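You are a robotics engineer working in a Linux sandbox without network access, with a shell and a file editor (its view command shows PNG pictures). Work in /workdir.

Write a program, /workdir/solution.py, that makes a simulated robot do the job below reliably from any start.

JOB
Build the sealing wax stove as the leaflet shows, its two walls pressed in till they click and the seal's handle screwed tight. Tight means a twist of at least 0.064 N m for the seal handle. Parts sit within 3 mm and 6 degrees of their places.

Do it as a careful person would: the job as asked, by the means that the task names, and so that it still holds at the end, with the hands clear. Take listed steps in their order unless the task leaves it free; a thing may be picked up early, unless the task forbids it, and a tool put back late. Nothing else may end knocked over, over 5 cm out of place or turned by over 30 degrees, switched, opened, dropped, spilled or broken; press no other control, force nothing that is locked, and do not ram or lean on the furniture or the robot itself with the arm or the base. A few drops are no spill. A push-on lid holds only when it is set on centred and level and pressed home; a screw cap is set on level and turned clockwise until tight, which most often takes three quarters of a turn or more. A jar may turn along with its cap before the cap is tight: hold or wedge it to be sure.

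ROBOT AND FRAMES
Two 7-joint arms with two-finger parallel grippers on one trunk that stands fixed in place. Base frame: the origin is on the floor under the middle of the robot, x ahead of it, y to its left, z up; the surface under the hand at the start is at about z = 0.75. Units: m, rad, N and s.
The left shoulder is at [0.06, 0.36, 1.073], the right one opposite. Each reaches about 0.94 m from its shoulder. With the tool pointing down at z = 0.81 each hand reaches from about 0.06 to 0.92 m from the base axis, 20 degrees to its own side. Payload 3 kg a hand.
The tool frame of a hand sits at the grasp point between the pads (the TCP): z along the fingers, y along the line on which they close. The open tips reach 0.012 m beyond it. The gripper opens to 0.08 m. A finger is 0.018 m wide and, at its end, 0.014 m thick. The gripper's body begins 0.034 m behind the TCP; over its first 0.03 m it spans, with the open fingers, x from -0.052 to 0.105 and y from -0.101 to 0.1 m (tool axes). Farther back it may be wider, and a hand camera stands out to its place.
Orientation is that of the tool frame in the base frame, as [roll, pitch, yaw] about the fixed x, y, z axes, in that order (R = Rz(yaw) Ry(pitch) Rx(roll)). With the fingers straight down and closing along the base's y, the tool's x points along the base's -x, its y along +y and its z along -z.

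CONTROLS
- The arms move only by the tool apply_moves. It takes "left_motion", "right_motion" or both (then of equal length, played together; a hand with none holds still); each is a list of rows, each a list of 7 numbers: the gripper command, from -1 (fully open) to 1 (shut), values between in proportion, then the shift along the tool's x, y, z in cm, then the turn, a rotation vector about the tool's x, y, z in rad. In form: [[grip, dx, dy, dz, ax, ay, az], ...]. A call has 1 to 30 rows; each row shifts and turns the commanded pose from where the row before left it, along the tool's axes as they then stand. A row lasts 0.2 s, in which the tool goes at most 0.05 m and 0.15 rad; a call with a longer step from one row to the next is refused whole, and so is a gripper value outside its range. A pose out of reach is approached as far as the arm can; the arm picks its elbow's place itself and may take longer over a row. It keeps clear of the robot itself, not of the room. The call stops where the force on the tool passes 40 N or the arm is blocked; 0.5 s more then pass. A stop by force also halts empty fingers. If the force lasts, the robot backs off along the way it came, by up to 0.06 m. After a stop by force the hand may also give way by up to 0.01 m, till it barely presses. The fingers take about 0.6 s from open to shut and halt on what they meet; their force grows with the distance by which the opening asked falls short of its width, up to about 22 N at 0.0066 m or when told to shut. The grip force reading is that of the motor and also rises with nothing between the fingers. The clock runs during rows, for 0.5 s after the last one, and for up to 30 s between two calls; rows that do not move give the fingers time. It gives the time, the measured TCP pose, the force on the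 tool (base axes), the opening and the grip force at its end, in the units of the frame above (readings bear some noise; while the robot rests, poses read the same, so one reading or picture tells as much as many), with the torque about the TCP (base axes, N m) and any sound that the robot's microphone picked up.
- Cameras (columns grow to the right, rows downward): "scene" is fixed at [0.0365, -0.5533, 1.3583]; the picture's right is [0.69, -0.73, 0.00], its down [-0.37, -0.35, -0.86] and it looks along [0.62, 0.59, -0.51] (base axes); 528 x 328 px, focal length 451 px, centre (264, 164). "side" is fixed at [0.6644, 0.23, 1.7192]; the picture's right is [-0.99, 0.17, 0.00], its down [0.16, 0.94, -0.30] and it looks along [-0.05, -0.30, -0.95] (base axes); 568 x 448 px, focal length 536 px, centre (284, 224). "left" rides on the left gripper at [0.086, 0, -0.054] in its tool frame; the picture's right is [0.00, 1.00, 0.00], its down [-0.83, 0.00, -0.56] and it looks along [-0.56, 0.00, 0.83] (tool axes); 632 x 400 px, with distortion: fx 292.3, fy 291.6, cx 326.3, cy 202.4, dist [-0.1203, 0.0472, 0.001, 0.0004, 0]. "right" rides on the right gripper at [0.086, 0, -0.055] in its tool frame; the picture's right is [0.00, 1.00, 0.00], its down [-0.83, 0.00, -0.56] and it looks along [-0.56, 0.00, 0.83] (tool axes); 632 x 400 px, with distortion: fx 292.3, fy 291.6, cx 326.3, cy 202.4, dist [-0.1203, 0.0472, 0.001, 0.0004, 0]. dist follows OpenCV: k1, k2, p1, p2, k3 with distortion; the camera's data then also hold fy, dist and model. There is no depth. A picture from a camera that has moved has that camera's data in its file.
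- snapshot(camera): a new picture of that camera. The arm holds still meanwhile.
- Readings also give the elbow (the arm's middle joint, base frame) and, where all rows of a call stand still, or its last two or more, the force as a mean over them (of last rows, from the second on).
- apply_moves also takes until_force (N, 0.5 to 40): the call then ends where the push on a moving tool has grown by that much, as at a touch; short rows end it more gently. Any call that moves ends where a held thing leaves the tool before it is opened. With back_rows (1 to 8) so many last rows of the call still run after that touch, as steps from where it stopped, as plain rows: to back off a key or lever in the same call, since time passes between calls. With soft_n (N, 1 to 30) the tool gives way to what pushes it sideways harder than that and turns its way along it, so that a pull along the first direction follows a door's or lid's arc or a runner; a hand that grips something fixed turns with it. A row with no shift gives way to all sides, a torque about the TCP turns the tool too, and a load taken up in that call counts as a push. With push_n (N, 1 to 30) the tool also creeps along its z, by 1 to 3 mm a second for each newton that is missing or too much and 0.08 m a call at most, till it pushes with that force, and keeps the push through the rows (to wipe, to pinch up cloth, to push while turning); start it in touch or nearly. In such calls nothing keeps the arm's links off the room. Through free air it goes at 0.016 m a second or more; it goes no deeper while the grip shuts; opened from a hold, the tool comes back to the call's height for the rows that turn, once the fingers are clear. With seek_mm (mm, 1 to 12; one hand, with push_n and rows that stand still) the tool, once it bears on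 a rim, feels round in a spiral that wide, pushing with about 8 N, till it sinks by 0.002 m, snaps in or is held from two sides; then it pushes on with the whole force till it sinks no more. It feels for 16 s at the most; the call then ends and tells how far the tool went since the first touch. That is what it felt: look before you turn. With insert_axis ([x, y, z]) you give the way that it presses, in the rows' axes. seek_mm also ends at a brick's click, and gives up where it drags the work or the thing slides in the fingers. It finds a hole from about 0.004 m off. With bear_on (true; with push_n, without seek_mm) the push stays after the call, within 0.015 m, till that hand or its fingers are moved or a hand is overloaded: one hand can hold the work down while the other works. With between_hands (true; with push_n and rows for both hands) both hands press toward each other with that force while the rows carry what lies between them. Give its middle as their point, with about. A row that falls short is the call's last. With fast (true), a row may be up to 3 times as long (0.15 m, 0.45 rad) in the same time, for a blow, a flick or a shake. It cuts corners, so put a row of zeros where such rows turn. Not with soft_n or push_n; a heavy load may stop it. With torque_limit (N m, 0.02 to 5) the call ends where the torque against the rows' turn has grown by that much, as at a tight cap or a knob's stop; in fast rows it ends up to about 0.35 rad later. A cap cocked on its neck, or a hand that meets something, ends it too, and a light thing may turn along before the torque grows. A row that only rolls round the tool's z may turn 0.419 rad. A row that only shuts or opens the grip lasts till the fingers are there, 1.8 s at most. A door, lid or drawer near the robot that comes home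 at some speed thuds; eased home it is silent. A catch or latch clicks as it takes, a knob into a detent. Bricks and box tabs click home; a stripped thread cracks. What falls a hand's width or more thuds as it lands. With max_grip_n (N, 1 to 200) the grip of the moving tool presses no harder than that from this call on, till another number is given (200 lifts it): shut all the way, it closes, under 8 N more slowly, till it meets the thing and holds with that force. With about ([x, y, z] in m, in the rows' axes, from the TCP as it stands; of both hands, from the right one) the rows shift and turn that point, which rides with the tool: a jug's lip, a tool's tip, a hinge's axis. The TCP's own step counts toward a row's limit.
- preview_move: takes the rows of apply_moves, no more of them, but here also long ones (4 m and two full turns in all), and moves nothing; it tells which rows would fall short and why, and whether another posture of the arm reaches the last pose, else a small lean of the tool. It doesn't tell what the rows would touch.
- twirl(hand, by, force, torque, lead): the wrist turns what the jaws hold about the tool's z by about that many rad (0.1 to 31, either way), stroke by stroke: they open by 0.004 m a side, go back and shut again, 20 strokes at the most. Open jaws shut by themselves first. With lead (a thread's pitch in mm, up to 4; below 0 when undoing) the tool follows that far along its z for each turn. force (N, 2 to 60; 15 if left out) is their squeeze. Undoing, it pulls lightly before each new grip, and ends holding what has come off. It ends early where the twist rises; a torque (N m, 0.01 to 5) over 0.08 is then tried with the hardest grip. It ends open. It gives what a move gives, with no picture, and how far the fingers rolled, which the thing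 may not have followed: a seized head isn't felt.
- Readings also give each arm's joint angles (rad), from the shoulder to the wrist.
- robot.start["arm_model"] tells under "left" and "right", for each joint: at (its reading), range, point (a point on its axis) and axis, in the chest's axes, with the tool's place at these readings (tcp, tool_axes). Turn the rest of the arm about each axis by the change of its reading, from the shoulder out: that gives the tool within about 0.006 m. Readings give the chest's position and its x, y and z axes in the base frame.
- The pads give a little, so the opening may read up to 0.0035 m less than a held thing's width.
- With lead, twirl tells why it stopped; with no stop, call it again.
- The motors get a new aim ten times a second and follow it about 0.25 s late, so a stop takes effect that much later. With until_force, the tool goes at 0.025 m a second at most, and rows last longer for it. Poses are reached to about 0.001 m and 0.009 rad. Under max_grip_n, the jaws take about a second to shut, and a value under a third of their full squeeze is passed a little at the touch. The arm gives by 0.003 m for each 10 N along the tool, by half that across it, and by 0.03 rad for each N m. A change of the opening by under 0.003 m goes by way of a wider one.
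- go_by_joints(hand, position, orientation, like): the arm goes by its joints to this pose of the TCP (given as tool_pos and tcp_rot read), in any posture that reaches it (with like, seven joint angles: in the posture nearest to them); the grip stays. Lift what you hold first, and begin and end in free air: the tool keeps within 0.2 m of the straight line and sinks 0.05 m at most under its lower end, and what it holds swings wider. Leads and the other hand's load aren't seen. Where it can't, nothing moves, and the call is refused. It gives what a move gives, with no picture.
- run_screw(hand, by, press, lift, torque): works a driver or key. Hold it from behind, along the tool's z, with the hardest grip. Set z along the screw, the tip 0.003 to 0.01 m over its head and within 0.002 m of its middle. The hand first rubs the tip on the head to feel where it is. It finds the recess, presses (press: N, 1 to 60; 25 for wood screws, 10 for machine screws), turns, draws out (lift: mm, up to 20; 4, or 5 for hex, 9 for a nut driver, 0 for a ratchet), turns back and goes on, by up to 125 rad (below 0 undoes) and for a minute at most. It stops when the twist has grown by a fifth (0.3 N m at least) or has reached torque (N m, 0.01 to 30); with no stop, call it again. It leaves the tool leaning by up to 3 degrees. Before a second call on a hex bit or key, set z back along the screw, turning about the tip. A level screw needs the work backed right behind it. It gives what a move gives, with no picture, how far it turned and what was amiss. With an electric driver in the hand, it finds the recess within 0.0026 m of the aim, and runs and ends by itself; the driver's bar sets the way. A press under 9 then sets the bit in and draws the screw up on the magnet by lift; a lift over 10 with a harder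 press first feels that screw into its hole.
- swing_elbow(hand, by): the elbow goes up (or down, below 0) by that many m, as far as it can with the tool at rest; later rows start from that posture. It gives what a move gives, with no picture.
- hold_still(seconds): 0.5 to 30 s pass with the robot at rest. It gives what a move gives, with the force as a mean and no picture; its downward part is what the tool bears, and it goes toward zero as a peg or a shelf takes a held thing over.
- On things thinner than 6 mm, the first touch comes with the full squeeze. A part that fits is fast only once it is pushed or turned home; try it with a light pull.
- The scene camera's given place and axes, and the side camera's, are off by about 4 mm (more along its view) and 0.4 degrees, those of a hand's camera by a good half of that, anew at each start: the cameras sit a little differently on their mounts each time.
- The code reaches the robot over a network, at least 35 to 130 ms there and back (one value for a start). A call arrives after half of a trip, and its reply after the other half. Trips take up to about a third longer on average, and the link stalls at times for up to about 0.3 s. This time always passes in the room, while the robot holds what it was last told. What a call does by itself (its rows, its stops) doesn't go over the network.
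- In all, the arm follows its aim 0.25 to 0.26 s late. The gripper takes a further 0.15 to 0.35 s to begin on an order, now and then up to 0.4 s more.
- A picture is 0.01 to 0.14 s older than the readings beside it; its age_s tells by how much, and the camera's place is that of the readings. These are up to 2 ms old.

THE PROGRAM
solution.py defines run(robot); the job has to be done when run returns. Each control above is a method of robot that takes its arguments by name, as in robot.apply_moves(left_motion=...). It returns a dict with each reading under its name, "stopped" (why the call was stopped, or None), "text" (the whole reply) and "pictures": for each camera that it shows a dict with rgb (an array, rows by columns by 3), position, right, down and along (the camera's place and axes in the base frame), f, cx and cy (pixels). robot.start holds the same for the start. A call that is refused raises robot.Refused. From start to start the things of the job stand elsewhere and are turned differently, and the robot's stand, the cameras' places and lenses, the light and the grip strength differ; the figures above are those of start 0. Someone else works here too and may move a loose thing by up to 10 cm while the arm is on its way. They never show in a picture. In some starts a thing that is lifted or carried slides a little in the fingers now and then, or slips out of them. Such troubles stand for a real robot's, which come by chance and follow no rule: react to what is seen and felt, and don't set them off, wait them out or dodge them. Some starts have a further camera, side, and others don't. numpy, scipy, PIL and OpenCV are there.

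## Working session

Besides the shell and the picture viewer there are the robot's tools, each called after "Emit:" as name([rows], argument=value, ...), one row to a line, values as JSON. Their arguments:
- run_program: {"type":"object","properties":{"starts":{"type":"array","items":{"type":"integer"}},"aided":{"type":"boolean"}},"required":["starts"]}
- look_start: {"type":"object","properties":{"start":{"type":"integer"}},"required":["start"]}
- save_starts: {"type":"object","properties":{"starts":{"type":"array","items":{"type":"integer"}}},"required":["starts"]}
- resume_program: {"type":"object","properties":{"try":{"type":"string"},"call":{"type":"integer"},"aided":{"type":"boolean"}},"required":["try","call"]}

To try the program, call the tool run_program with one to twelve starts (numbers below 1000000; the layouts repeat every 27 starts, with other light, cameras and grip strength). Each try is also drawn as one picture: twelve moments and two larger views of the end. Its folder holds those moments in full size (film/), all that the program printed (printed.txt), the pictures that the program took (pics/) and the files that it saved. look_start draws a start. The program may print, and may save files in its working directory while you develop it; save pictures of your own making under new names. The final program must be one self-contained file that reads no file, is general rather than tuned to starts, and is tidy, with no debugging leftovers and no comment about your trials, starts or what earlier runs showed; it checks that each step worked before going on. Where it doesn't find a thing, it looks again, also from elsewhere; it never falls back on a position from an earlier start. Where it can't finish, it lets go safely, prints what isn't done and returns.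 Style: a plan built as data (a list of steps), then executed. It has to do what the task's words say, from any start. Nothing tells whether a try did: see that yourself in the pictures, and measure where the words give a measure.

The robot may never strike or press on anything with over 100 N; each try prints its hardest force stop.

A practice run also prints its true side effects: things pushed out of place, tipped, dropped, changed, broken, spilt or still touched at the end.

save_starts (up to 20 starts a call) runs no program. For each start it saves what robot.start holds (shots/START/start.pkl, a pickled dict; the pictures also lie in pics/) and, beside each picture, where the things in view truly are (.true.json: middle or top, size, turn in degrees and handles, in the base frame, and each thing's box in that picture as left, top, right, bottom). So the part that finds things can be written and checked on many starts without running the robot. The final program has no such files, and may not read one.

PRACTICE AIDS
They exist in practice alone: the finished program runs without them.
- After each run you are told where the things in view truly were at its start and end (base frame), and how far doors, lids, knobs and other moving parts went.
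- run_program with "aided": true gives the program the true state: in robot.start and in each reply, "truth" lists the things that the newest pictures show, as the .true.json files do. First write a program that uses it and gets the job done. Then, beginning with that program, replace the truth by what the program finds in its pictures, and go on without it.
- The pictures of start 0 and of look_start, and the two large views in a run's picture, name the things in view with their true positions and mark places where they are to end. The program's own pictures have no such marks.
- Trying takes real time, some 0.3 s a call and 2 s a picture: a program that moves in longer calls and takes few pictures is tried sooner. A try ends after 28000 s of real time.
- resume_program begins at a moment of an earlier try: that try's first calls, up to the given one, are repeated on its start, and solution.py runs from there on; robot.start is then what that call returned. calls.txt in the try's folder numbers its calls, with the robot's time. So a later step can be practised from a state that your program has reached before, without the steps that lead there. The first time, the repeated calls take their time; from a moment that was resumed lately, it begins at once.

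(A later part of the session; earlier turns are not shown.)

```bash
cd /workdir && ls && wc -l src/*.py && cat build.py
```

```text
build.py
dev
pics
runs
shots
solution.py
src
start0
truth.py
   100 src/a_geometry.py
   204 src/b_shapes.py
    80 src/b_task.py
   245 src/c_search.py
   229 src/c_vision.py
   152 src/d_arm.py
    90 src/devtools.py
   108 src/e_bench.py
   261 src/f_lookout.py
   272 src/g_planner.py
   351 src/h_builder.py
  2092 total
"""python build.py dev  -> solution.py that imports the modules;  python build.py final -> self-contained file"""
import sys, glob, re, json
mode=sys.argv[1]
if mode=='dev':
    conf=dict(stop='stop' in sys.argv)
    for a in sys.argv[2:]:
        if a.startswith('resume='): t,c=a[7:].split(':'); conf['resume']=[t,int(c)]
        if a.startswith('only='): conf['only']=a[5:]
        if a.startswith('{'): conf.update(json.loads(a))
        if a.startswith('hook='): conf['hook']='/workdir/'+a[5:]
    json.dump(conf,open('/workdir/dev/conf.json','w'))
parts=[]
for f in sorted(glob.glob('/workdir/src/[a-z]_*.py')):
    out=[]; dedent=None
    for line in open(f).read().split('\n'):
        if re.match(r'from [a-z]_\w+ import \*',line): continue
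        if mode=='final':
            indent=len(line)-len(line.lstrip())
            if dedent is not None and line.strip() and indent<=dedent: dedent=None
            if line.endswith('# dev'):
                if line.rstrip()[:-5].rstrip().endswith(':'): dedent=indent
                continue
            if dedent is not None and line.strip(): line=line[4:]
        out.append(line)
    parts.append('\n'.join(out).strip('\n'))
text='\n\n\n'.join(parts)+'\n'
if mode=='dev': text=text.replace('import devtools  # dev','import sys; sys.path.insert(0,"/workdir/src"); import devtools  # dev')
open(sys.argv[2] if mode=='final' and len(sys.argv)>2 else '/workdir/solution.py','w').write(text)
print(mode,len(text.split('\n')),'lines')
```

```bash
cd /workdir && cat src/a_geometry.py src/b_shapes.py src/b_task.py
```

```text
"""Builds the sealing wax stove.

Every part has a measured shape. The hand cameras find each part by fitting its shape to
their pictures, a planner picks a grasp that is free and in reach at both ends, and the part
is felt into its seat and checked there before the next step begins. Units are m, rad and N;
shapes are given in mm.
"""
import collections
import contextlib
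import functools
import itertools
import math
import re
from dataclasses import dataclass

import cv2
import numpy as np
from scipy.spatial.transform import Rotation

MM = 0.001
DEG = math.pi / 180
X, Y, Z = np.eye(3)


class Trouble(Exception):
    """A step did not go as it should."""


class Missing(Trouble):
    """A thing was not found, though it was looked for from all sides."""


# ---------------------------------------------------------------------------- poses

def pose(position=(0, 0, 0), turn=(0, 0, 0)):
    """A 4 x 4 pose from a position and a rotation vector."""
    matrix = np.eye(4)
    matrix[:3, :3] = cv2.Rodrigues(np.array(turn, float))[0]
    matrix[:3, 3] = position
    return matrix


def inverse(matrix):
    return np.linalg.inv(matrix)


def carry(matrix, points):
    """Points of a frame, given in the frame in which its pose is given."""
    return points @ matrix[:3, :3].T + matrix[:3, 3]


def turn_of(matrix):
    return Rotation.from_matrix(matrix[:3, :3]).as_rotvec()


def shifted(matrix, shift):
    return pose(shift) @ matrix


def nudged(matrix, shift, turn):
    """The pose shifted, and turned about its own origin, along the outer frame's axes."""
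    result = pose(turn=turn) @ matrix
    result[:3, 3] = matrix[:3, 3] + shift
    return result


def length(vector):
    return float(np.linalg.norm(vector))


def dot(a, b):
    return a[..., 0] * b[..., 0] + a[..., 1] * b[..., 1] + a[..., 2] * b[..., 2]


def unit(vectors):
    return vectors / (np.sqrt(dot(vectors, vectors))[..., None] + 1e-12)


def angle_between(a, b):
    return math.acos(np.clip(a @ b, -1, 1))


def apart(a, b):
    """Distance and angle between two poses."""
    return length(a[:3, 3] - b[:3, 3]), length(turn_of(inverse(a) @ b))


def is_near(a, b, distance, angle):
    return all(np.less(apart(a, b), (distance, angle)))


def spins(count):
    return [pose(turn=Z * 2 * math.pi * k / count) for k in range(count)]


DOWN = pose(turn=Y * math.pi)


import devtools  # dev
from devtools import log, describe, check  # dev
from a_geometry import *  # dev


# ---------------------------------------------------------------------------- shapes

def regular(sides):
    """A regular outline whose sides lie at distance 1 from its middle."""
    angles = np.arange(sides) * 2 * math.pi / sides
    return np.c_[np.cos(angles), np.sin(angles)] / math.cos(math.pi / sides)


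ROUND, HEXAGON = regular(48), regular(6)


class Solid:
    """A convex outline, scaled to the given size at each of a row of heights."""

    def __init__(self, outline, levels, at=(0, 0), hollow=False):
        self.outline, self.hollow, self.at = outline, hollow, np.array(at) * MM
        self.heights, self.sizes = np.transpose(levels) * MM
        along = np.roll(outline, -1, 0) - outline
        self.sides = along[:, ::-1] * (1, -1) / np.hypot(*along.T)[:, None]
        self.offsets = (self.sides * outline).sum(1)
        self.corners = np.dstack([self.sizes[:, None, None] * outline + self.at,
                                  np.repeat(self.heights[:, None], len(outline), 1)])

    def distance(self, points):
        """Roughly the distance from the surface; below zero inside."""
        x, y, z = points[..., 0] - self.at[0], points[..., 1] - self.at[1], points[..., 2]
        size = np.interp(z, self.heights, self.sizes)
        result = np.maximum(self.heights[0] - z, z - self.heights[-1])
        if self.outline is ROUND:
            return np.maximum(result, np.hypot(x, y) - size)
        for (nx, ny), offset in zip(self.sides, self.offsets):
            result = np.maximum(result, nx * x + ny * y - size * offset)
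        return result

    def edges(self, grain):
        """Rows of (point, direction, normal, normal of the other face) along all edges."""
        corners, after = self.corners, np.roll(self.corners, -1, 1)
        faces = unit(np.cross(after[:-1] - corners[:-1], corners[1:] - corners[:-1]))
        cap = np.broadcast_to(Z, faces[:1].shape)
        capped = np.vstack([-cap, -faces, cap] if self.hollow else [-cap, faces, cap])
        rings = np.stack([corners, after, capped[:-1], capped[1:]], 2)
        ribs = np.stack([corners[:-1], corners[1:], capped[1:-1], np.roll(capped[1:-1], 1, 1)], 2)
        rows = []
        for start, end, one, other in np.vstack([rings, ribs]).reshape(-1, 4, 3):
            count = max(1, round(length(end - start) / grain))
            rows += [(start + (k + 0.5) / count * (end - start), unit(end - start), one, other)
                     for k in range(count)]
        return np.array(rows)


def block(size_x, size_y, low, high, at=(0, 0), hollow=False):
    outline = np.array([(1, 1), (-1, 1), (-1, -1), (1, -1)]) * (size_x / 2, size_y / 2)
    return Solid(outline, [(low, 1), (high, 1)], at, hollow)


def drum(radius, low, high, at=(0, 0), hollow=False):
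    return Solid(ROUND, [(low, radius), (high, radius)], at, hollow)


class Shape:
    """Solids less hollows, with sample points on their edges and on their skin.

    Its colour is that of the coat, except within the solids named as patches.
    """

    def __init__(self, *solids, grain=2.5, coat=None, **patches):
        self.solids, self.coats, self.patches, grain = solids, [coat, *patches], patches, grain * MM
        corners = np.vstack([solid.corners.reshape(-1, 3) for solid in solids])
        low, high = corners.min(0), corners.max(0)
        self.middle, self.radius = (low + high) / 2, length(high - low) / 2

        edges = np.vstack([solid.edges(grain) for solid in solids])
        outside = self.distance(edges[:, 0] + 0.4 * MM * unit(edges[:, 2] + edges[:, 3])) > 0
        self.edges = edges[outside & (self.distance(edges[:, 0]) < 0.2 * MM)]
        self.sharp = ((self.edges[:, 2] * self.edges[:, 3]).sum(1) < math.cos(35 * DEG)) \
            | (self.coat_at(self.edges[:, 0] + 1e-5 * Z) != self.coat_at(self.edges[:, 0] - 1e-5 * Z))

        ticks = [np.linspace(a + 1e-4, b - 1e-4, 2 + int((b - a) / (1.5 * grain)))
                 for a, b in zip(low, high)]
        cells = np.stack(np.meshgrid(*ticks), -1).reshape(-1, 3)
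        cells = cells[abs(self.distance(cells)) < 0.75 * grain]
        normals = unit(np.stack([self.distance(cells + 1e-5 * axis) - self.distance(cells)
                                 for axis in (X, Y, Z)], -1))
        skin = cells - self.distance(cells)[:, None] * normals
        outer = self.distance(skin + 0.5 * MM * normals) > 0
        self.skin, self.normals = skin[outer], normals[outer]
        self.points = np.vstack([self.skin, self.edges[self.sharp, 0]])

    def filled(self):
        """The shape without its hollows."""
        return Shape(*[solid for solid in self.solids if not solid.hollow], grain=self.radius / MM / 24)

    def coat_at(self, points):
        """The index of the colour at each point."""
        result = np.zeros(len(points), int)
        for index, patch in enumerate(self.patches.values(), 1):
            result[patch.distance(points) <= 0] = index
        return result

    def distance(self, points):
        result = np.full(points.shape[:-1], np.inf)
        for solid in self.solids:
            gap = solid.distance(points)
            result = np.maximum(result, -gap) if solid.hollow else np.minimum(result, gap)
        return result


TABLE_TOP, BOARD_TOP, SLAB_TOP = 0.75, 0.7587, 0.7783
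TABLE = Shape(block(3000, 3000, -50, 0), grain=300)
BOARD = Shape(block(560, 220, -8.7, 0), grain=12, coat="blue")
RESTS = Shape(block(70, 30, 0, 8, (-205, -55)), grain=4, coat="wood")
RAILS = Shape(*[block(5.5, 30, 0, 10, (x, 56)) for x in (-242.3, -225.7, -182.3, -165.7)], grain=3, coat="wood")
SLAB = Shape(block(196, 100, -19.6, 0),
             block(10.8, 46.8, -8, 0.1, (-79, 0), True), block(10.8, 46.8, -8, 0.1, (-5, 0), True),
             drum(19.7, -5.5, 0.1, (-42, 0), True), drum(16.7, -6, 0.1, (62, 24), True),
             Solid(HEXAGON, [(-6, 13), (0.1, 13)], (62, -24), True), grain=4, coat="grey")
LIGHT = Shape(Solid(ROUND, [(0, 18.2), (16, 19.2)]), white=drum(20, 15.7, 17))
WALL = Shape(block(9.95, 45.5, 0, 52), block(7, 19.5, 52, 57.5), coat="walnut")
WALLED_SLAB = Shape(*SLAB.solids, *[block(*size, (x, 0)) for x in (-79, -5)
                                    for size in ((9.95, 45.5, -8, 44), (7, 19.5, 44, 49.5))], grain=3)
HOB = Shape(block(95.5, 49.6, 0, 4), drum(17.3, -0.1, 4.1, hollow=True),
            block(8.7, 21.5, -0.1, 4.1, (-37, 0), True), block(8.7, 21.5, -0.1, 4.1, (37, 0), True),
            coat="slate")
PAN = Shape(Solid(ROUND, [(0, 13.4), (11, 16.8)]), drum(20.5, 11, 21), block(7, 26.5, 13.3, 20, (0, -32.2)),
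            Solid(ROUND, [(2, 12.3), (10.2, 15), (11.8, 18.3), (21.1, 18.3)], hollow=True),
            coat="copper", walnut=block(9, 27, 12, 21, (0, -34.2)))
PAN_GRIP = Shape(block(7, 24, 13.3, 20, (0, -33.5)), grain=1.5, coat="walnut")
POT = Shape(Solid(ROUND, [(0.3, 15.6), (7, 15.8), (19, 15.8), (29, 15.8)]),
            crimson=drum(17, 0, 7), label=drum(17, 7, 19), tin=drum(17, 28.7, 30))
HEAD = Shape(Solid(HEXAGON, [(1.2, 12.4), (14, 12.4)]), Solid(ROUND, [(14, 3.6), (21, 3.6), (23.2, 2.9)]),
             grain=2, coat="brass")
HANDLE = Shape(Solid(ROUND, [(0, 10.4), (11.5, 10.5), (17.6, 7.3), (26, 7.3), (42, 12.4), (55.7, 12.4),
                             (62, 9)]), coat="maroon")
LEAFLET = Shape(block(420, 60, 0, 292, (0, 30)), grain=12)
LEAFLET_FOOT = Shape(block(420, 1, 0, 50), grain=8, coat="grey")

PALM = Shape(block(56, 204, -100, -34), block(24, 38, -84, -46, (-41, 0)),
             block(37, 29, -82, -45, (92, 0)), block(50, 10, -100, -70, (52, 0)),
             drum(52, -250, -100), drum(40, -140, -108, (35, 35)), grain=7)
FINGER = Shape(block(18, 15.5, -8, 12, (0, 7.75)), block(19, 20, -16, -8, (0, 12)),
               block(21, 24, -34, -16, (0, 17)), grain=3)


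@dataclass
class Body:
    """A shape at a pose."""
    shape: Shape
    pose: np.ndarray

    @property
    def middle(self):
        return carry(self.pose, self.shape.middle)

    @property
    def centred(self):
        return self.pose @ pose(self.shape.middle)

    @property
    def tilt(self):
        return angle_between(self.pose[:3, 2], Z)

    def levelled(self):
        """The body, set upright about its middle."""
        centred = nudged(self.centred, 0, unit(np.cross(self.pose[:3, 2], Z)) * self.tilt)
        return Body(self.shape, centred @ pose(-self.shape.middle))

    def gap_to(self, other):
        """How far this body's skin is from that of another of its shape, whatever their symmetry."""
        gap = abs(other.distance(carry(self.pose, self.shape.points))).max()
        return gap + 2 * MM * length(self.pose[:3, 2] - other.pose[:3, 2])

    def distance(self, points):
        near = np.linalg.norm(points - self.middle, axis=-1) < self.shape.radius + 0.02
        result = np.full(near.shape, 0.02)
        if near.any():
            result[near] = self.shape.distance(carry(inverse(self.pose), points[near]))
        return result


def hand(tool, opening):
    return [Body(PALM, tool), *fingers(tool, opening)]


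def fingers(tool, opening):
    return [Body(FINGER, tool @ side @ pose(Y * opening / 2)) for side in spins(2)]


def points_of(bodies):
    return np.vstack([carry(body.pose, body.shape.points) for body in bodies])


def clearance(points, bodies):
    return min([float(body.distance(points).min()) for body in bodies], default=1.0)


def room(movers, bodies):
    """The least distance between two sets of bodies; beyond 20 mm it is not told exactly."""
    near = [body for body in bodies if body.shape.radius < 0.15
            and any(length(body.middle - mover.middle) < body.shape.radius + mover.shape.radius for mover in movers)]
    return min(clearance(points_of(movers), bodies), clearance(points_of(near), movers) if near else 1.0)
from b_shapes import *  # dev


# ---------------------------------------------------------------------------- the job

@dataclass(frozen=True)
class Grip:
    """A way to close on a part.

    width, low, high: the part's width there, and the heights between which it is that wide (mm)
    bearings: the angles from the part's y axis at which it works (degrees, up to a half turn)
    handicap: what it costs more than the best way
    shoulder: a height that the finger tips must stay above (mm)
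    play: how far beside the part's axis the pads still find a flat face (mm)
    """
    width: float
    low: float
    high: float
    bearings: tuple = tuple(range(0, 180, 15))
    handicap: float = 0
    shoulder: float = -math.inf
    play: float = 0


@dataclass(frozen=True)
class Kind:
    """What the hands need to know of a part.

    tilts: the tilts at which it can rest, in degrees
    symmetry: in how many ways round it fits its seat
    slack: the tilt, in degrees, from which it settles by itself when let go
    """
    shape: Shape
    tilts: tuple
    symmetry: int
    slack: float
    grips: tuple


SIDE_WALL = Kind(WALL, (0, 90), 2, 0, (Grip(10, 32, 50, (90,)), Grip(46, 32, 50, (0,), 1, play=3)))
KINDS = {
    "tea light": Kind(LIGHT, (0, 90), 24, 35, (Grip(38.2, 4, 16),)),
    "first wall": SIDE_WALL,
    "second wall": SIDE_WALL,
    "hob": Kind(HOB, (0,), 2, 10, (Grip(50, 0, 4, (0,), play=15),)),
    "pan": Kind(PAN, (0, 180, 90), 1, 25, (Grip(41, 11, 21, tuple(range(45, 136, 15))),)),
    "pot": Kind(POT, (0, 90, 180), 24, 25, (Grip(32, 1, 29),)),
    "seal head": Kind(HEAD, (0, 135, 90), 6, 40, (Grip(24.8, 1.2, 14, (0, 60, 120), play=4),
                                                  Grip(7.2, 15, 22, tuple(range(0, 180, 30)), 1, 15.3),
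                                                  Grip(28.6, 1.2, 14, (30, 90, 150), 2))),
    "seal handle": Kind(HANDLE, (0, 87, 180), 24, 0, (Grip(24.8, 41, 51),)),
}


@dataclass(frozen=True)
class Step:
    """A part, the body that takes it, its place on that body and how deep it sits there (mm),
    how it is made fast (not at all, by a "click" or by a "screw"), how much of that depth it is
    left to slide by its own weight, since a stiff hand would lever the walls out, and the parts
    that it hides and keeps in their places."""
    part: str
    host: str
    place: tuple
    depth: float
    fastening: str = ""
    slide: float = 0
    covers: tuple = ()


WALLS = ("first wall", "second wall")
PLAN = [
    Step("tea light", "slab", (-42, 0, -5.5), 5.5),
    Step("first wall", "slab", (-5, 0, -8), 8, "click"),
    Step("second wall", "slab", (-79, 0, -8), 8, "click"),
    Step("hob", "slab", (-42, 0, 44), 6, slide=5.5, covers=("tea light", *WALLS)),
    Step("pan", "hob", (0, 0, -7), 11, slide=5.5),
    Step("pot", "slab", (62, 24, -6), 6),
    Step("seal head", "slab", (62, -24, -6), 6),
    Step("seal handle", "seal head", (0, 0, 14.5), 8.5, "screw", covers=("seal head",)),
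]
```

```bash
cd /workdir && cat src/c_search.py src/c_vision.py
```

```text
from c_vision import *  # dev


# ---------------------------------------------------------------------------- searching

CHANCE = np.random.default_rng(0)
MARKS = ("white", "slate", "walnut", "maroon", "crimson", "copper", "brass")
STONE_COLOURED = (LIGHT, HOB)
SURE, LIKELY = 0.5, 0.33
FREE_SPREAD = np.array([4 * MM, 4 * MM, 2 * MM, 0.15, 0.15, 0.25])
LEVEL_SPREAD = FREE_SPREAD * (1, 1, 1, 0, 0, 1)
FLAT = np.array([1, 1, 0, 0, 0, 0])
YAW = np.array([0, 0, 0, 0, 0, 1])


def grid(frame, x_range, y_range, step=4 * MM):
    """Points that fill a rectangle in the plane of a frame."""
    x, y = np.meshgrid(np.arange(*x_range, step), np.arange(*y_range, step))
    return carry(frame, np.dstack([x, y, 0 * x]))


def spread_out(turns, vectors, middles=None):
    """Each vector under each rotation, shifted by that rotation's middle if there is one."""
    result = (np.float32(turns).reshape(-1, 3) @ np.float32(vectors).T).reshape(len(turns), 3, len(vectors))
    return (result if middles is None else result + np.float32(middles)[..., None]).transpose(0, 2, 1)


def ground(points, scene):
    """The height of the highest flat top under each point."""
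    heights = np.full(points.shape[:-1], TABLE_TOP, np.float32)
    for body in scene:
        if body.shape in (BOARD, RESTS, SLAB, WALL, HOB) and body.tilt < 3 * DEG:
            half = body.shape.solids[0].corners[-1, 0] - body.shape.middle
            back, top = np.float32(inverse(body.centred)), body.middle[2] + half[2]
            x, y = (abs(dot(points, row) + row[3]) for row in back[:2])
            heights[(x < half[0]) & (y < half[1]) & (heights < top) & (points[..., 2] > top - 2 * half[2] - 0.02)] = top
    return heights


class Finder:
    """Looks for one shape in some pictures, by its colours, its edges and the ways it can rest.

    Many trial poses are rated at once, each given by the shape's middle and a rotation matrix.
    """

    def __init__(self, shape, views, scene, samples=200):
        self.shape, self.views, self.scene = shape, views, scene
        self.backdrop = functools.cache(lambda view: view.backdrop(scene))
        self.maps = {}
        hull = shape if shape is HOB else shape.filled
        chosen = CHANCE.permutation(np.flatnonzero([shape.coats[k] is not None for k in shape.coat_at(hull.skin)]))[:samples]
        self.skin, self.normals = hull.skin[chosen] - shape.middle, hull.normals[chosen]
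        self.coat_of = shape.coat_at(hull.skin[chosen])
        self.rim = CHANCE.permutation(hull.points)[:350] - shape.middle
        chosen = CHANCE.permutation(len(shape.edges))[:400]
        self.edges, self.sharp = shape.edges[chosen], shape.sharp[chosen]

    def evidence(self, view):
        """For each coat a map, from -1 where the known bodies explain a pixel better than that
        coat does, to 1 where it is the other way round."""
        if view not in self.maps:
            known, telling = self.backdrop(view)
            own = [view.likeness(coat) + 0.3 if coat else known for coat in self.shape.coats]
            least = np.float32([0 if coat == "tin" else -1 for coat in self.shape.coats])
            self.maps[view] = np.dstack([(coat - known) / (coat + known) * telling for coat in own]).clip(least)
        return self.maps[view]

    def spots(self, places, count=3):
        """The places of a grid at which a patch of the shape's own colour lies, best first."""
        colour = next(filter(None, self.shape.coats))
        heat, seen = np.zeros((2, *places.shape[:2]))
        for view in self.views:
            known, telling = self.backdrop(view)
            own, others = view.likeness(colour), sum(view.likeness(other) for other in MARKS if other != colour)
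            share = own / (own + others + known) * telling
            size = round(0.022 * view.focal[0] / (view.camera[2, 3] - BOARD_TOP))
            patch = cv2.blur(cv2.blur(share, (size, size)), (size // 2,) * 2) - cv2.blur(share, (4 * size,) * 2)
            pixels = view.project(places)
            shown = view.holds(pixels) * sample(np.float32(telling), pixels)
            heat += sample(patch, pixels) * shown
            seen += shown
        heat /= seen + 0.5
        peaks = (heat == cv2.dilate(heat, np.ones((9, 9)))) & (heat > max(0.02, 0.3 * heat.max()))
        self.heat = np.sort(heat[peaks])[::-1]  # dev
        return places[peaks][np.argsort(-heat[peaks])[:count]]

    def colour_fit(self, views, middles, turns):
        """For each pose the evidence within the shape's outline, and the size of that outline."""
        evidence, size = np.zeros((2, len(middles)))
        for view in views:
            back = inverse(view.camera)
            turned = back[:3, :3] @ turns
            points = spread_out(turned, self.skin, carry(back, middles))
            pixels = view.image_of(points)
            facing = np.maximum(-dot(spread_out(turned, self.normals), unit(points)), 0) * view.holds(pixels)
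            maps = np.atleast_3d(sample(self.evidence(view), pixels))
            evidence += (maps[:, np.arange(len(self.skin)), self.coat_of] * facing).mean(1)
            size += facing.mean(1)
        return evidence, size

    def edge_fit(self, views, middles, turns):
        """For each pose how clear the pictures' edges are along those that face the cameras."""
        clear, count = np.zeros((2, len(middles)))
        for view in views:
            back = inverse(view.camera)
            turned = back[:3, :3] @ turns
            points = spread_out(turned, self.edges[:, 0] - self.shape.middle, carry(back, middles))
            sight = -unit(points)
            one, other = (dot(spread_out(turned, self.edges[:, k]), sight) for k in (2, 3))
            shown = np.where(self.sharp, np.maximum(one, other) > 0, abs(one + other) < 0.35)
            pixels, normals = view.trace(points[shown], spread_out(turned, self.edges[:, 1])[shown])
            contrast = view.contrast(pixels, normals, soft=True) * view.holds(pixels)
            clear += np.bincount(shown.nonzero()[0], contrast / (contrast + 5), len(middles))
            count += shown.sum(1)
        return clear / (count + 5)

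    def gaps(self, middles, turns):
        """For each pose the heights of the shape's points over the ground."""
        points = spread_out(turns, self.rim, middles)
        return points[..., 2] - ground(points, self.scene)

    def unrest(self, middles, turns):
        """For each pose, from 0 to 1, how far it is from resting on the ground."""
        gaps = self.gaps(middles, turns)
        lowest = np.argsort(gaps, axis=1)[:, :70]
        gaps, spokes = np.take_along_axis(gaps, lowest, 1), self.rim[lowest] @ turns.transpose(0, 2, 1)
        props = ROUND[::6] @ spokes[..., :2].transpose(0, 2, 1) > -1.5 * MM
        rocking = np.where(props, gaps[:, None], gaps[:, None, -1:]).min(2).max(1)
        return 1 - np.exp(-np.maximum(np.maximum(-gaps[:, 2], 0) + np.maximum(rocking, 0) - MM, 0) / (4 * MM))

    def climb(self, rate, middles, turns, spread, axes=np.eye(3), keep=14, brood=24):
        """Improves the best of the poses by small random shifts and turns about the axes.
        Gives the few best bodies that differ from each other."""
        best = np.argsort(-rate(middles, turns))[:keep]
        middles, turns = middles[best], turns[best]
        for scale in np.geomspace(0.8, 0.12, 10):
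            change = CHANCE.normal(size=(len(middles), brood, 6)) * spread * scale
            change[:, 0] = 0
            shift, turn = (change.reshape(-1, 2, 3) @ axes.T).transpose(1, 0, 2)
            middles = np.repeat(middles, brood, 0) + shift
            turns = Rotation.from_rotvec(turn).as_matrix() @ np.repeat(turns, brood, 0)
            scores = rate(middles, turns).reshape(-1, brood)
            best = (scores.argmax(1) + brood * np.arange(len(scores)))[np.argsort(-scores.max(1))]
            middles, turns = middles[best], turns[best]
        bodies = []
        for middle, turn in zip(middles, turns):
            body = Body(self.shape, pose(middle - turn @ self.shape.middle))
            body.pose[:3, :3] = turn
            if len(bodies) < 3 and all(body.gap_to(other) > 2.5 * MM for other in bodies):
                bodies.append(body)
        return bodies

    def sweep(self, body, scatter, spread, axes=np.eye(3), colours=1.0, edges=2.0):
        """The few best bodies among those scattered round this one, whether they rest or not."""
        shift, turn = ((CHANCE.normal(size=(600, 6)) * scatter).reshape(-1, 2, 3) @ axes.T).transpose(1, 0, 2)
        middles, turns = body.middle + shift, Rotation.from_rotvec(turn).as_matrix() @ body.pose[:3, :3]
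        size = self.colour_fit(self.views, middles[:50], turns[:50])[1].mean() + 0.02

        def rate(middles, turns):
            score = colours * self.colour_fit(self.views, middles, turns)[0] / size if colours else 0
            return score + (edges * self.edge_fit(self.views, middles, turns) if edges else 0)

        return self.climb(rate, middles, turns, spread, axes)

    def nearest_views(self, point):
        """The three nearest of the pictures that show the point."""
        views = [view for view in self.views if view.shows(point, self.scene)]
        return sorted(views, key=lambda view: length(view.camera[:3, 3] - point))[:3]

    def merit(self, body):
        """How well colours and edges bear the body out, from 0 to 1."""
        views = self.nearest_views(body.middle)
        if not views:
            return 0.0
        evidence, size = self.colour_fit(views, body.middle[None], body.pose[None, :3, :3])
        rims = [view.cover([body], 9) & ~view.cover([body], 3) for view in views]
        spill = np.hstack([[0], *(self.evidence(view)[rim].max(1).clip(0) for view, rim in zip(views, rims))]).mean()
        colours, edges = evidence[0] / (size[0] + 0.02) - 2 * max(0, spill - 0.12), support(body, views, self.scene)
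        if self.shape in STONE_COLOURED and colours > -0.8 and ground(body.middle[None], self.scene)[0] > SLAB_TOP - MM:
            return edges
        return math.sqrt(max(0, colours) * edges)

    def polish(self, body):
        """The body fitted to the edges. One that is almost upright is set level, and on the
        ground if the pictures allow that."""
        views = self.nearest_views(body.middle)
        body = refine(body, views, self.scene, FREE_SPREAD, (3, 2, 1.5))
        if not views or body.tilt > 6 * DEG:
            return body
        body = refine(body.levelled(), views, self.scene, LEVEL_SPREAD, (2, 1.5))
        gap, sight = self.gaps(body.middle[None], body.pose[None, :3, :3]).min(), views[0].camera[:3, 3] - body.middle
        resting = refine(Body(self.shape, shifted(body.pose, -gap * sight / sight[2])), views, self.scene,
                         LEVEL_SPREAD * (1, 1, 0.05, 1, 1, 1), (4, 3, 2, 1.5))
        loss = support(body, views, self.scene) - support(resting, views, self.scene)
        return resting if MM < abs(gap) < 8 * MM and loss < 0.03 else body

    def trials(self, place, tilt, count):
        """Poses near the place that touch the ground, at about this tilt."""
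        lean = CHANCE.normal(size=(count, 3)) * (1, 1, 0) * CHANCE.choice([0, 0.35], (count, 1))
        angles = np.c_[CHANCE.uniform(0, 360, count), np.full(count, tilt), 30 * CHANCE.integers(0, 12, count)]
        turns = (Rotation.from_rotvec(lean) * Rotation.from_euler("ZXZ", angles, degrees=True)).as_matrix()
        middles = place + CHANCE.normal(size=(count, 3)) * self.shape.radius * (0.3, 0.3, 0)
        middles[:, 2] -= self.gaps(middles, turns).min(1)
        return middles, turns

    def spin(self, pan, views):
        """The pan, spun about its axis till its grip lies where the pictures show it."""
        grip, poses = Finder(PAN_GRIP, views, self.scene), pan.pose @ np.array(spins(120))
        trials = poses[:, :3] @ [*PAN_GRIP.middle, 1], poses[:, :3, :3]
        evidence, size = grip.colour_fit(views, *trials)
        return Body(PAN, poses[np.argmax(evidence / (size + 0.02) + grip.edge_fit(views, *trials))])

    def confirm(self, body):
        """The body fitted to the pictures, and its merit."""
        views = self.nearest_views(body.middle)
        bodies = map(self.polish, [body, self.spin(body, views)] if self.shape is PAN and views else [body])
        return max(((body, self.merit(body) - 0.01 * body.tilt) for body in bodies), key=lambda each: each[1])

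    def search(self, places, tilts):
        for place in self.spots(places):
            yield self.fit(place, tilts)

    def comb(self, places):
        """Looks for the shape standing upright round each of the places, by its edges alone."""
        for place in places.reshape(-1, 3):
            yield self.confirm(self.sweep(Body(self.shape, pose(place)), 17 * MM * FLAT, 0.6 * FREE_SPREAD, colours=0)[0])

    def fit(self, place, tilts):
        """The best fitting body near the place, resting at about one of the tilts, and its merit."""
        views, found = self.nearest_views(place), []
        for tilt in tilts if views else ():
            middles, turns = self.trials(place, tilt, 1500)
            evidence, sizes = self.colour_fit(views, middles, turns)
            size = sizes.mean() + 0.02
            best = np.argsort(0.3 * self.unrest(middles, turns) - evidence / size)[:300]

            def rate(middles, turns):
                return self.colour_fit(views, middles, turns)[0] / size \
                    + 2 * self.edge_fit(views, middles, turns) - 0.3 * self.unrest(middles, turns)

            for body, merit in map(self.confirm, self.climb(rate, middles[best], turns[best], FREE_SPREAD)):
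                found.append((body, merit * (1 - 0.25 * self.unrest(body.middle[None], body.pose[None, :3, :3])[0])))
            if max(merit for _, merit in found) > SURE + 0.06:
                break
        return max(found, key=lambda each: each[1], default=(None, 0.0))
from b_task import *  # dev


# ---------------------------------------------------------------------------- pictures

# Each colour is a stretch in (warmth, redness) with a width, and a range of brightness. All
# are logarithms, counted from the board's blue in the same picture.
COLOURS = {
    "blue": ((-0.15, -0.02), (0.2, 0.03), 0.06, (-2.0, 0.5)),
    "wood": ((0.98, -0.03), (1.35, -0.05), 0.045, (-1.5, 0.6)),
    "white": ((0.56, -0.02), (0.7, -0.03), 0.06, (0.35, 2.0)),
    "grey": ((0.45, 0.0), (0.72, 0.0), 0.06, (-0.4, 2.0)),
    "tin": ((0.45, 0.0), (0.72, 0.0), 0.06, (0.0, 2.0)),
    "slate": ((0.25, 0.05), (0.55, 0.07), 0.06, (-2.0, -0.2)),
    "walnut": ((0.75, 0.11), (1.12, 0.125), 0.045, (-2.0, -0.1)),
    "maroon": ((0.75, 0.33), (1.6, 0.42), 0.09, (-2.0, 0.3)),
    "crimson": ((0.5, 0.3), (1.6, 1.1), 0.2, (-2.0, 0.3)),
    "label": ((0.7, 0.08), (1.0, 0.4), 0.1, (-0.8, 2.0)),
    "copper": ((0.75, 0.1), (2.9, 0.0), 0.13, (-2.5, 2.0)),
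    "brass": ((0.8, -0.14), (2.3, -1.0), 0.14, (-2.5, 2.0)),
}


def sample(image, pixels):
    """The image's values at these pixel positions."""
    flat = np.ascontiguousarray(pixels, np.float32).reshape(-1, 2)
    grid = np.resize(flat, (len(flat) // 1024 + 1, 1024, 2))
    values = cv2.remap(image, grid, None, cv2.INTER_LINEAR, borderMode=cv2.BORDER_REPLICATE)
    return values.reshape(-1, *image.shape[2:])[:len(flat)].reshape(pixels.shape[:-1] + image.shape[2:])


class View:
    """A picture with its camera; a hand's picture also knows the fingers that it shows."""

    def __init__(self, picture, arm=None):
        self.arm, self.rgb = arm, picture["rgb"]
        self.given = pose(picture["position"])
        self.given[:3, :3] = Rotation.from_matrix(
            np.transpose([picture["right"], picture["down"], picture["along"]])).as_matrix()
        self.focal = float(picture["f"]), float(picture.get("fy", picture["f"]))
        self.centre = float(picture["cx"]), float(picture["cy"])
        self.lens = [float(term) for term in picture.get("dist", [0] * 5)]
        self.tool = arm.tool if arm else None
        self.fingers = fingers(arm.tool, arm.width) if arm else []
        image = cv2.GaussianBlur(self.rgb.astype(np.float32), (0, 0), 0.6)
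        image *= 100 / np.median(image.mean(2))
        dx, dy = (cv2.Scharr(image, -1, *order) / 32 for order in ((1, 0), (0, 1)))
        self.slopes = np.dstack([(dx * dx).sum(2), (dx * dy).sum(2), (dy * dy).sum(2)])

    def tones(self):
        """Warmth, redness and brightness of each pixel, counted from the board's blue."""
        red, green, blue = cv2.split(np.log(cv2.GaussianBlur(self.rgb.astype(np.float32), (0, 0), 0.7) + 6))
        tones = np.stack([red - blue, red + blue - 2 * green, green])
        lit = tones[:, green > 3.5]
        board = lit[:, lit[0] < min(-0.25, np.percentile(lit[0], 1.5) + 0.2)]
        return tones - np.float32(np.median(board, 1) if board.size > 3000 else (-0.53, -0.03, 4.7))[:, None, None]

    def likeness(self, colour):
        """How likely each pixel is on a thing of this colour."""
        (x0, y0), (x1, y1), width, (dark, bright) = COLOURS[colour]
        x, y, dx, dy = self.tones[0] - x0, self.tones[1] - y0, x1 - x0, y1 - y0
        at = np.clip((x * dx + y * dy) / (dx * dx + dy * dy), 0, 1)
        off = ((x - at * dx) ** 2 + (y - at * dy) ** 2) / width ** 2
        off += ((self.tones[2] - np.clip(self.tones[2], dark, bright)) / 0.15) ** 2
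        return np.exp(-np.minimum(off, 60) / 2) / (width * (math.hypot(dx, dy) + 2.5 * width))

    def cover(self, bodies, grow, flatten=1):
        """The pixels that the bodies cover, with a border of so many pixels added or taken off."""
        mask = np.zeros(self.rgb.shape[:2], np.uint8)
        for body in bodies:
            points = carry(inverse(self.camera) @ body.pose, body.shape.points * (1, 1, flatten))
            points = points[points[:, 2] > 0.68 * np.hypot(points[:, 0], points[:, 1])]
            if len(points):
                cv2.fillConvexPoly(mask, cv2.convexHull(self.image_of(points).astype(np.int32)), 1)
        change = cv2.dilate if grow > 0 else cv2.erode
        return change(mask, np.ones((2 * abs(grow) + 1,) * 2, np.uint8)) > 0

    def backdrop(self, scene):
        """How likely each pixel is on the known bodies, and which pixels can tell anything."""
        boards = [body for body in scene if body.shape is BOARD]
        known = 0.3 + self.likeness("wood") * ~self.cover(boards, -4, 0) + self.likeness("blue") * len(boards)
        for body in scene:
            if body.shape not in (TABLE, BOARD, LEAFLET) and (covered := self.cover([body], 3)).any():
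                known += 4 * sum(self.likeness(coat) for coat in body.shape.coats if coat) * covered
        return known, ~self.cover(self.fingers + [body for body in scene if body.shape is LEAFLET], 4)

    @property
    def camera(self):
        return self.given @ self.arm.mount if self.arm else self.given

    def image_of(self, points):
        """Pixel positions of points given in the camera's frame."""
        depth = np.maximum(points[..., 2], 1e-3)
        x, y = points[..., 0] / depth, points[..., 1] / depth
        k1, k2, p1, p2, k3 = self.lens
        r = np.minimum(x * x + y * y, 4)
        gain = 1 + r * (k1 + r * (k2 + r * k3))
        bent = [x * gain + 2 * p1 * x * y + p2 * (r + 2 * x * x),
                y * gain + 2 * p2 * x * y + p1 * (r + 2 * y * y)]
        return np.stack([f * at + c for f, at, c in zip(self.focal, bent, self.centre)], -1).clip(-1000, 2000)

    def project(self, points):
        return self.image_of(carry(inverse(self.camera), points))

    def holds(self, pixels):
        rows, columns = self.rgb.shape[:2]
        x, y = pixels[..., 0], pixels[..., 1]
        return (x > 6) & (x < columns - 7) & (y > 3) & (y < rows - 4)

    def hidden(self, points, bodies):
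        """Which points lie behind one of the bodies or behind a finger."""
        eye = self.camera[:3, 3]
        rays, result = unit(eye - points), np.zeros(len(points), bool)
        for body in bodies + self.fingers:
            along = ((body.middle - points) * rays).sum(1)
            passing = np.linalg.norm(points + along[:, None] * rays - body.middle, axis=1)
            radius = body.shape.radius
            near = (passing < radius) & (along > -radius) & ~result
            if near.any():
                steps = np.maximum(along[near] - radius, 0)[:, None] \
                    + np.arange(1.5 * MM, min(2 * radius, 0.12), 2 * MM)
                track = points[near, None] + steps[..., None] * rays[near, None]
                result[near] = (body.shape.distance(carry(inverse(body.pose), track)) < -0.25 * MM).any(1)
        return result

    def shows(self, point, scene):
        return bool(self.holds(self.project(point)) and not self.hidden(point[None], scene)[0])

    def outline(self, body, scene):
        """The body's edge samples that this picture should show."""
        edges = body.shape.edges
        sight = unit(carry(inverse(body.pose), self.camera[:3, 3]) - edges[:, 0])
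        one, other = (edges[:, 2] * sight).sum(1), (edges[:, 3] * sight).sum(1)
        edges = edges[np.where(body.shape.sharp, np.maximum(one, other) > 0, one * other < 0)]
        points = carry(body.pose, edges[:, 0])
        shown = self.holds(self.project(points))
        return edges[shown][~self.hidden(points[shown], [body] + scene)]

    def lines(self, body):
        """The pixels on the edges that the body would show if nothing hid it."""
        edges = self.outline(body, [])
        ends = self.project(carry(body.pose, edges[:, :1] + edges[:, 1:2] * [[-2 * MM], [2 * MM]]))
        return cv2.polylines(np.zeros(self.rgb.shape[:2], np.float32), np.int32(ends.round()), False, 1, 3)

    def trace(self, points, directions):
        """Pixel positions and picture normals of edges given in the camera's frame."""
        pixels = self.image_of(points)
        x, y = (self.image_of(points + 0.5 * MM * directions) - pixels).T
        return pixels, np.c_[y, -x] / (np.hypot(x, y)[:, None] + 1e-9)

    def soft_slopes(self):
        return cv2.GaussianBlur(self.slopes, (0, 0), 1.2)

    def contrast(self, pixels, normals, soft=False):
        """How steeply the picture changes along the normals, and not across them."""
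        xx, xy, yy = np.moveaxis(sample(self.soft_slopes if soft else self.slopes, pixels), -1, 0)
        x, y = normals[..., 0], normals[..., 1]
        along = np.maximum(x * x * xx + 2 * x * y * xy + y * y * yy, 0)
        return np.maximum(np.sqrt(along) - 1.5 * np.sqrt(np.maximum(xx + yy - along, 0)), 0)

    def nearest_edges(self, pixels, normals, reach):
        """How far along each normal the picture has an edge, and how clear that edge is."""
        steps = np.arange(-reach - 2, reach + 2.1, 0.5)
        profile = self.contrast(pixels[:, None] + steps[:, None] * normals[:, None], normals[:, None])
        clear = profile / (profile + 15)
        peaks = (profile >= np.roll(profile, 1, 1)) & (profile >= np.roll(profile, -1, 1))
        peaks[:, [0, -1]] = False
        merit = peaks * clear * np.exp(-0.5 * (steps / reach) ** 2)
        best = merit.argmax(1)
        top = profile[np.arange(len(best)), best]
        crest = np.maximum(profile - 0.6 * top[:, None], 0) * (abs(steps - steps[best, None]) < 1.6)
        found = merit.max(1) > 0
        return crest @ steps / (crest.sum(1) + 1e-9), found * top ** 2 / (top ** 2 + 25)


def align(shape, views, scene, model, spread, reaches):
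    """Finds the numbers for which model(numbers, view), the shape's pose in the camera's frame,
    lays its edges on those of the pictures. Their spread says how far they may be from zero."""
    spread = np.array(spread, float)
    numbers, free = np.zeros(len(spread)), np.flatnonzero(spread)
    for reach in reaches if views else ():
        slopes, misses, weights = [], [], []
        for view in views:
            placed = model(numbers, view)
            edges = view.outline(Body(shape, view.camera @ placed), scene)
            pixels, normals = view.trace(carry(placed, edges[:, 0]), edges[:, 1] @ placed[:3, :3].T)
            miss, weight = view.nearest_edges(pixels, normals, reach)
            moved = [view.image_of(carry(model(numbers + 1e-5 * step, view), edges[:, 0]))
                     for step in np.eye(len(spread))[free]]
            slopes.append(((np.array(moved) - pixels) * normals).sum(2).T / 1e-5)
            misses.append(miss)
            weights.append(weight)
        slopes, misses, weights = np.vstack(slopes), np.hstack(misses), np.hstack(weights)
        step, prior = np.zeros(len(free)), 1 / spread[free] ** 2
        for scale in (reach, reach / 2, reach / 3, reach / 3):
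            trust = weights / (1 + ((misses - slopes @ step) / scale) ** 2) / reach ** 2
            step = np.linalg.solve(slopes.T @ (slopes * trust[:, None]) + np.diag(prior),
                                   slopes.T @ (trust * misses) - prior * numbers[free])
        numbers[free] += step
    return numbers


def refine(body, views, scene, spread, reaches=(5, 3, 2, 1.5, 1.5), axes=np.eye(3)):
    """The body, moved so that it fits the pictures; spread is for shifts and turns about the axes."""
    centred, back = body.centred, pose(-body.shape.middle)

    def moved(numbers):
        return nudged(centred, axes @ numbers[:3], axes @ numbers[3:]) @ back

    def model(numbers, view):
        return inverse(view.camera) @ moved(numbers)

    return Body(body.shape, moved(align(body.shape, views, scene, model, spread, reaches)))


def support(body, views, scene):
    """The share of the body's edges that the pictures show where they should be.
    Those that the slab explains as well do not count."""
    shares = [[]]
    for view in views:
        edges, placed = view.outline(body, scene), inverse(view.camera) @ body.pose
        pixels, normals = view.trace(carry(placed, edges[:, 0]), edges[:, 1] @ placed[:3, :3].T)
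        miss, weight = view.nearest_edges(pixels, normals, 1.5)
        own = sum((sample(view.lines(other), pixels) for other in scene if other.shape is SLAB), 0 * miss) < 0.5
        shares.append((weight / (1 + (miss / 0.9) ** 4))[own])
    shares = np.hstack(shares)
    return shares.sum() / (len(shares) + 5)
```

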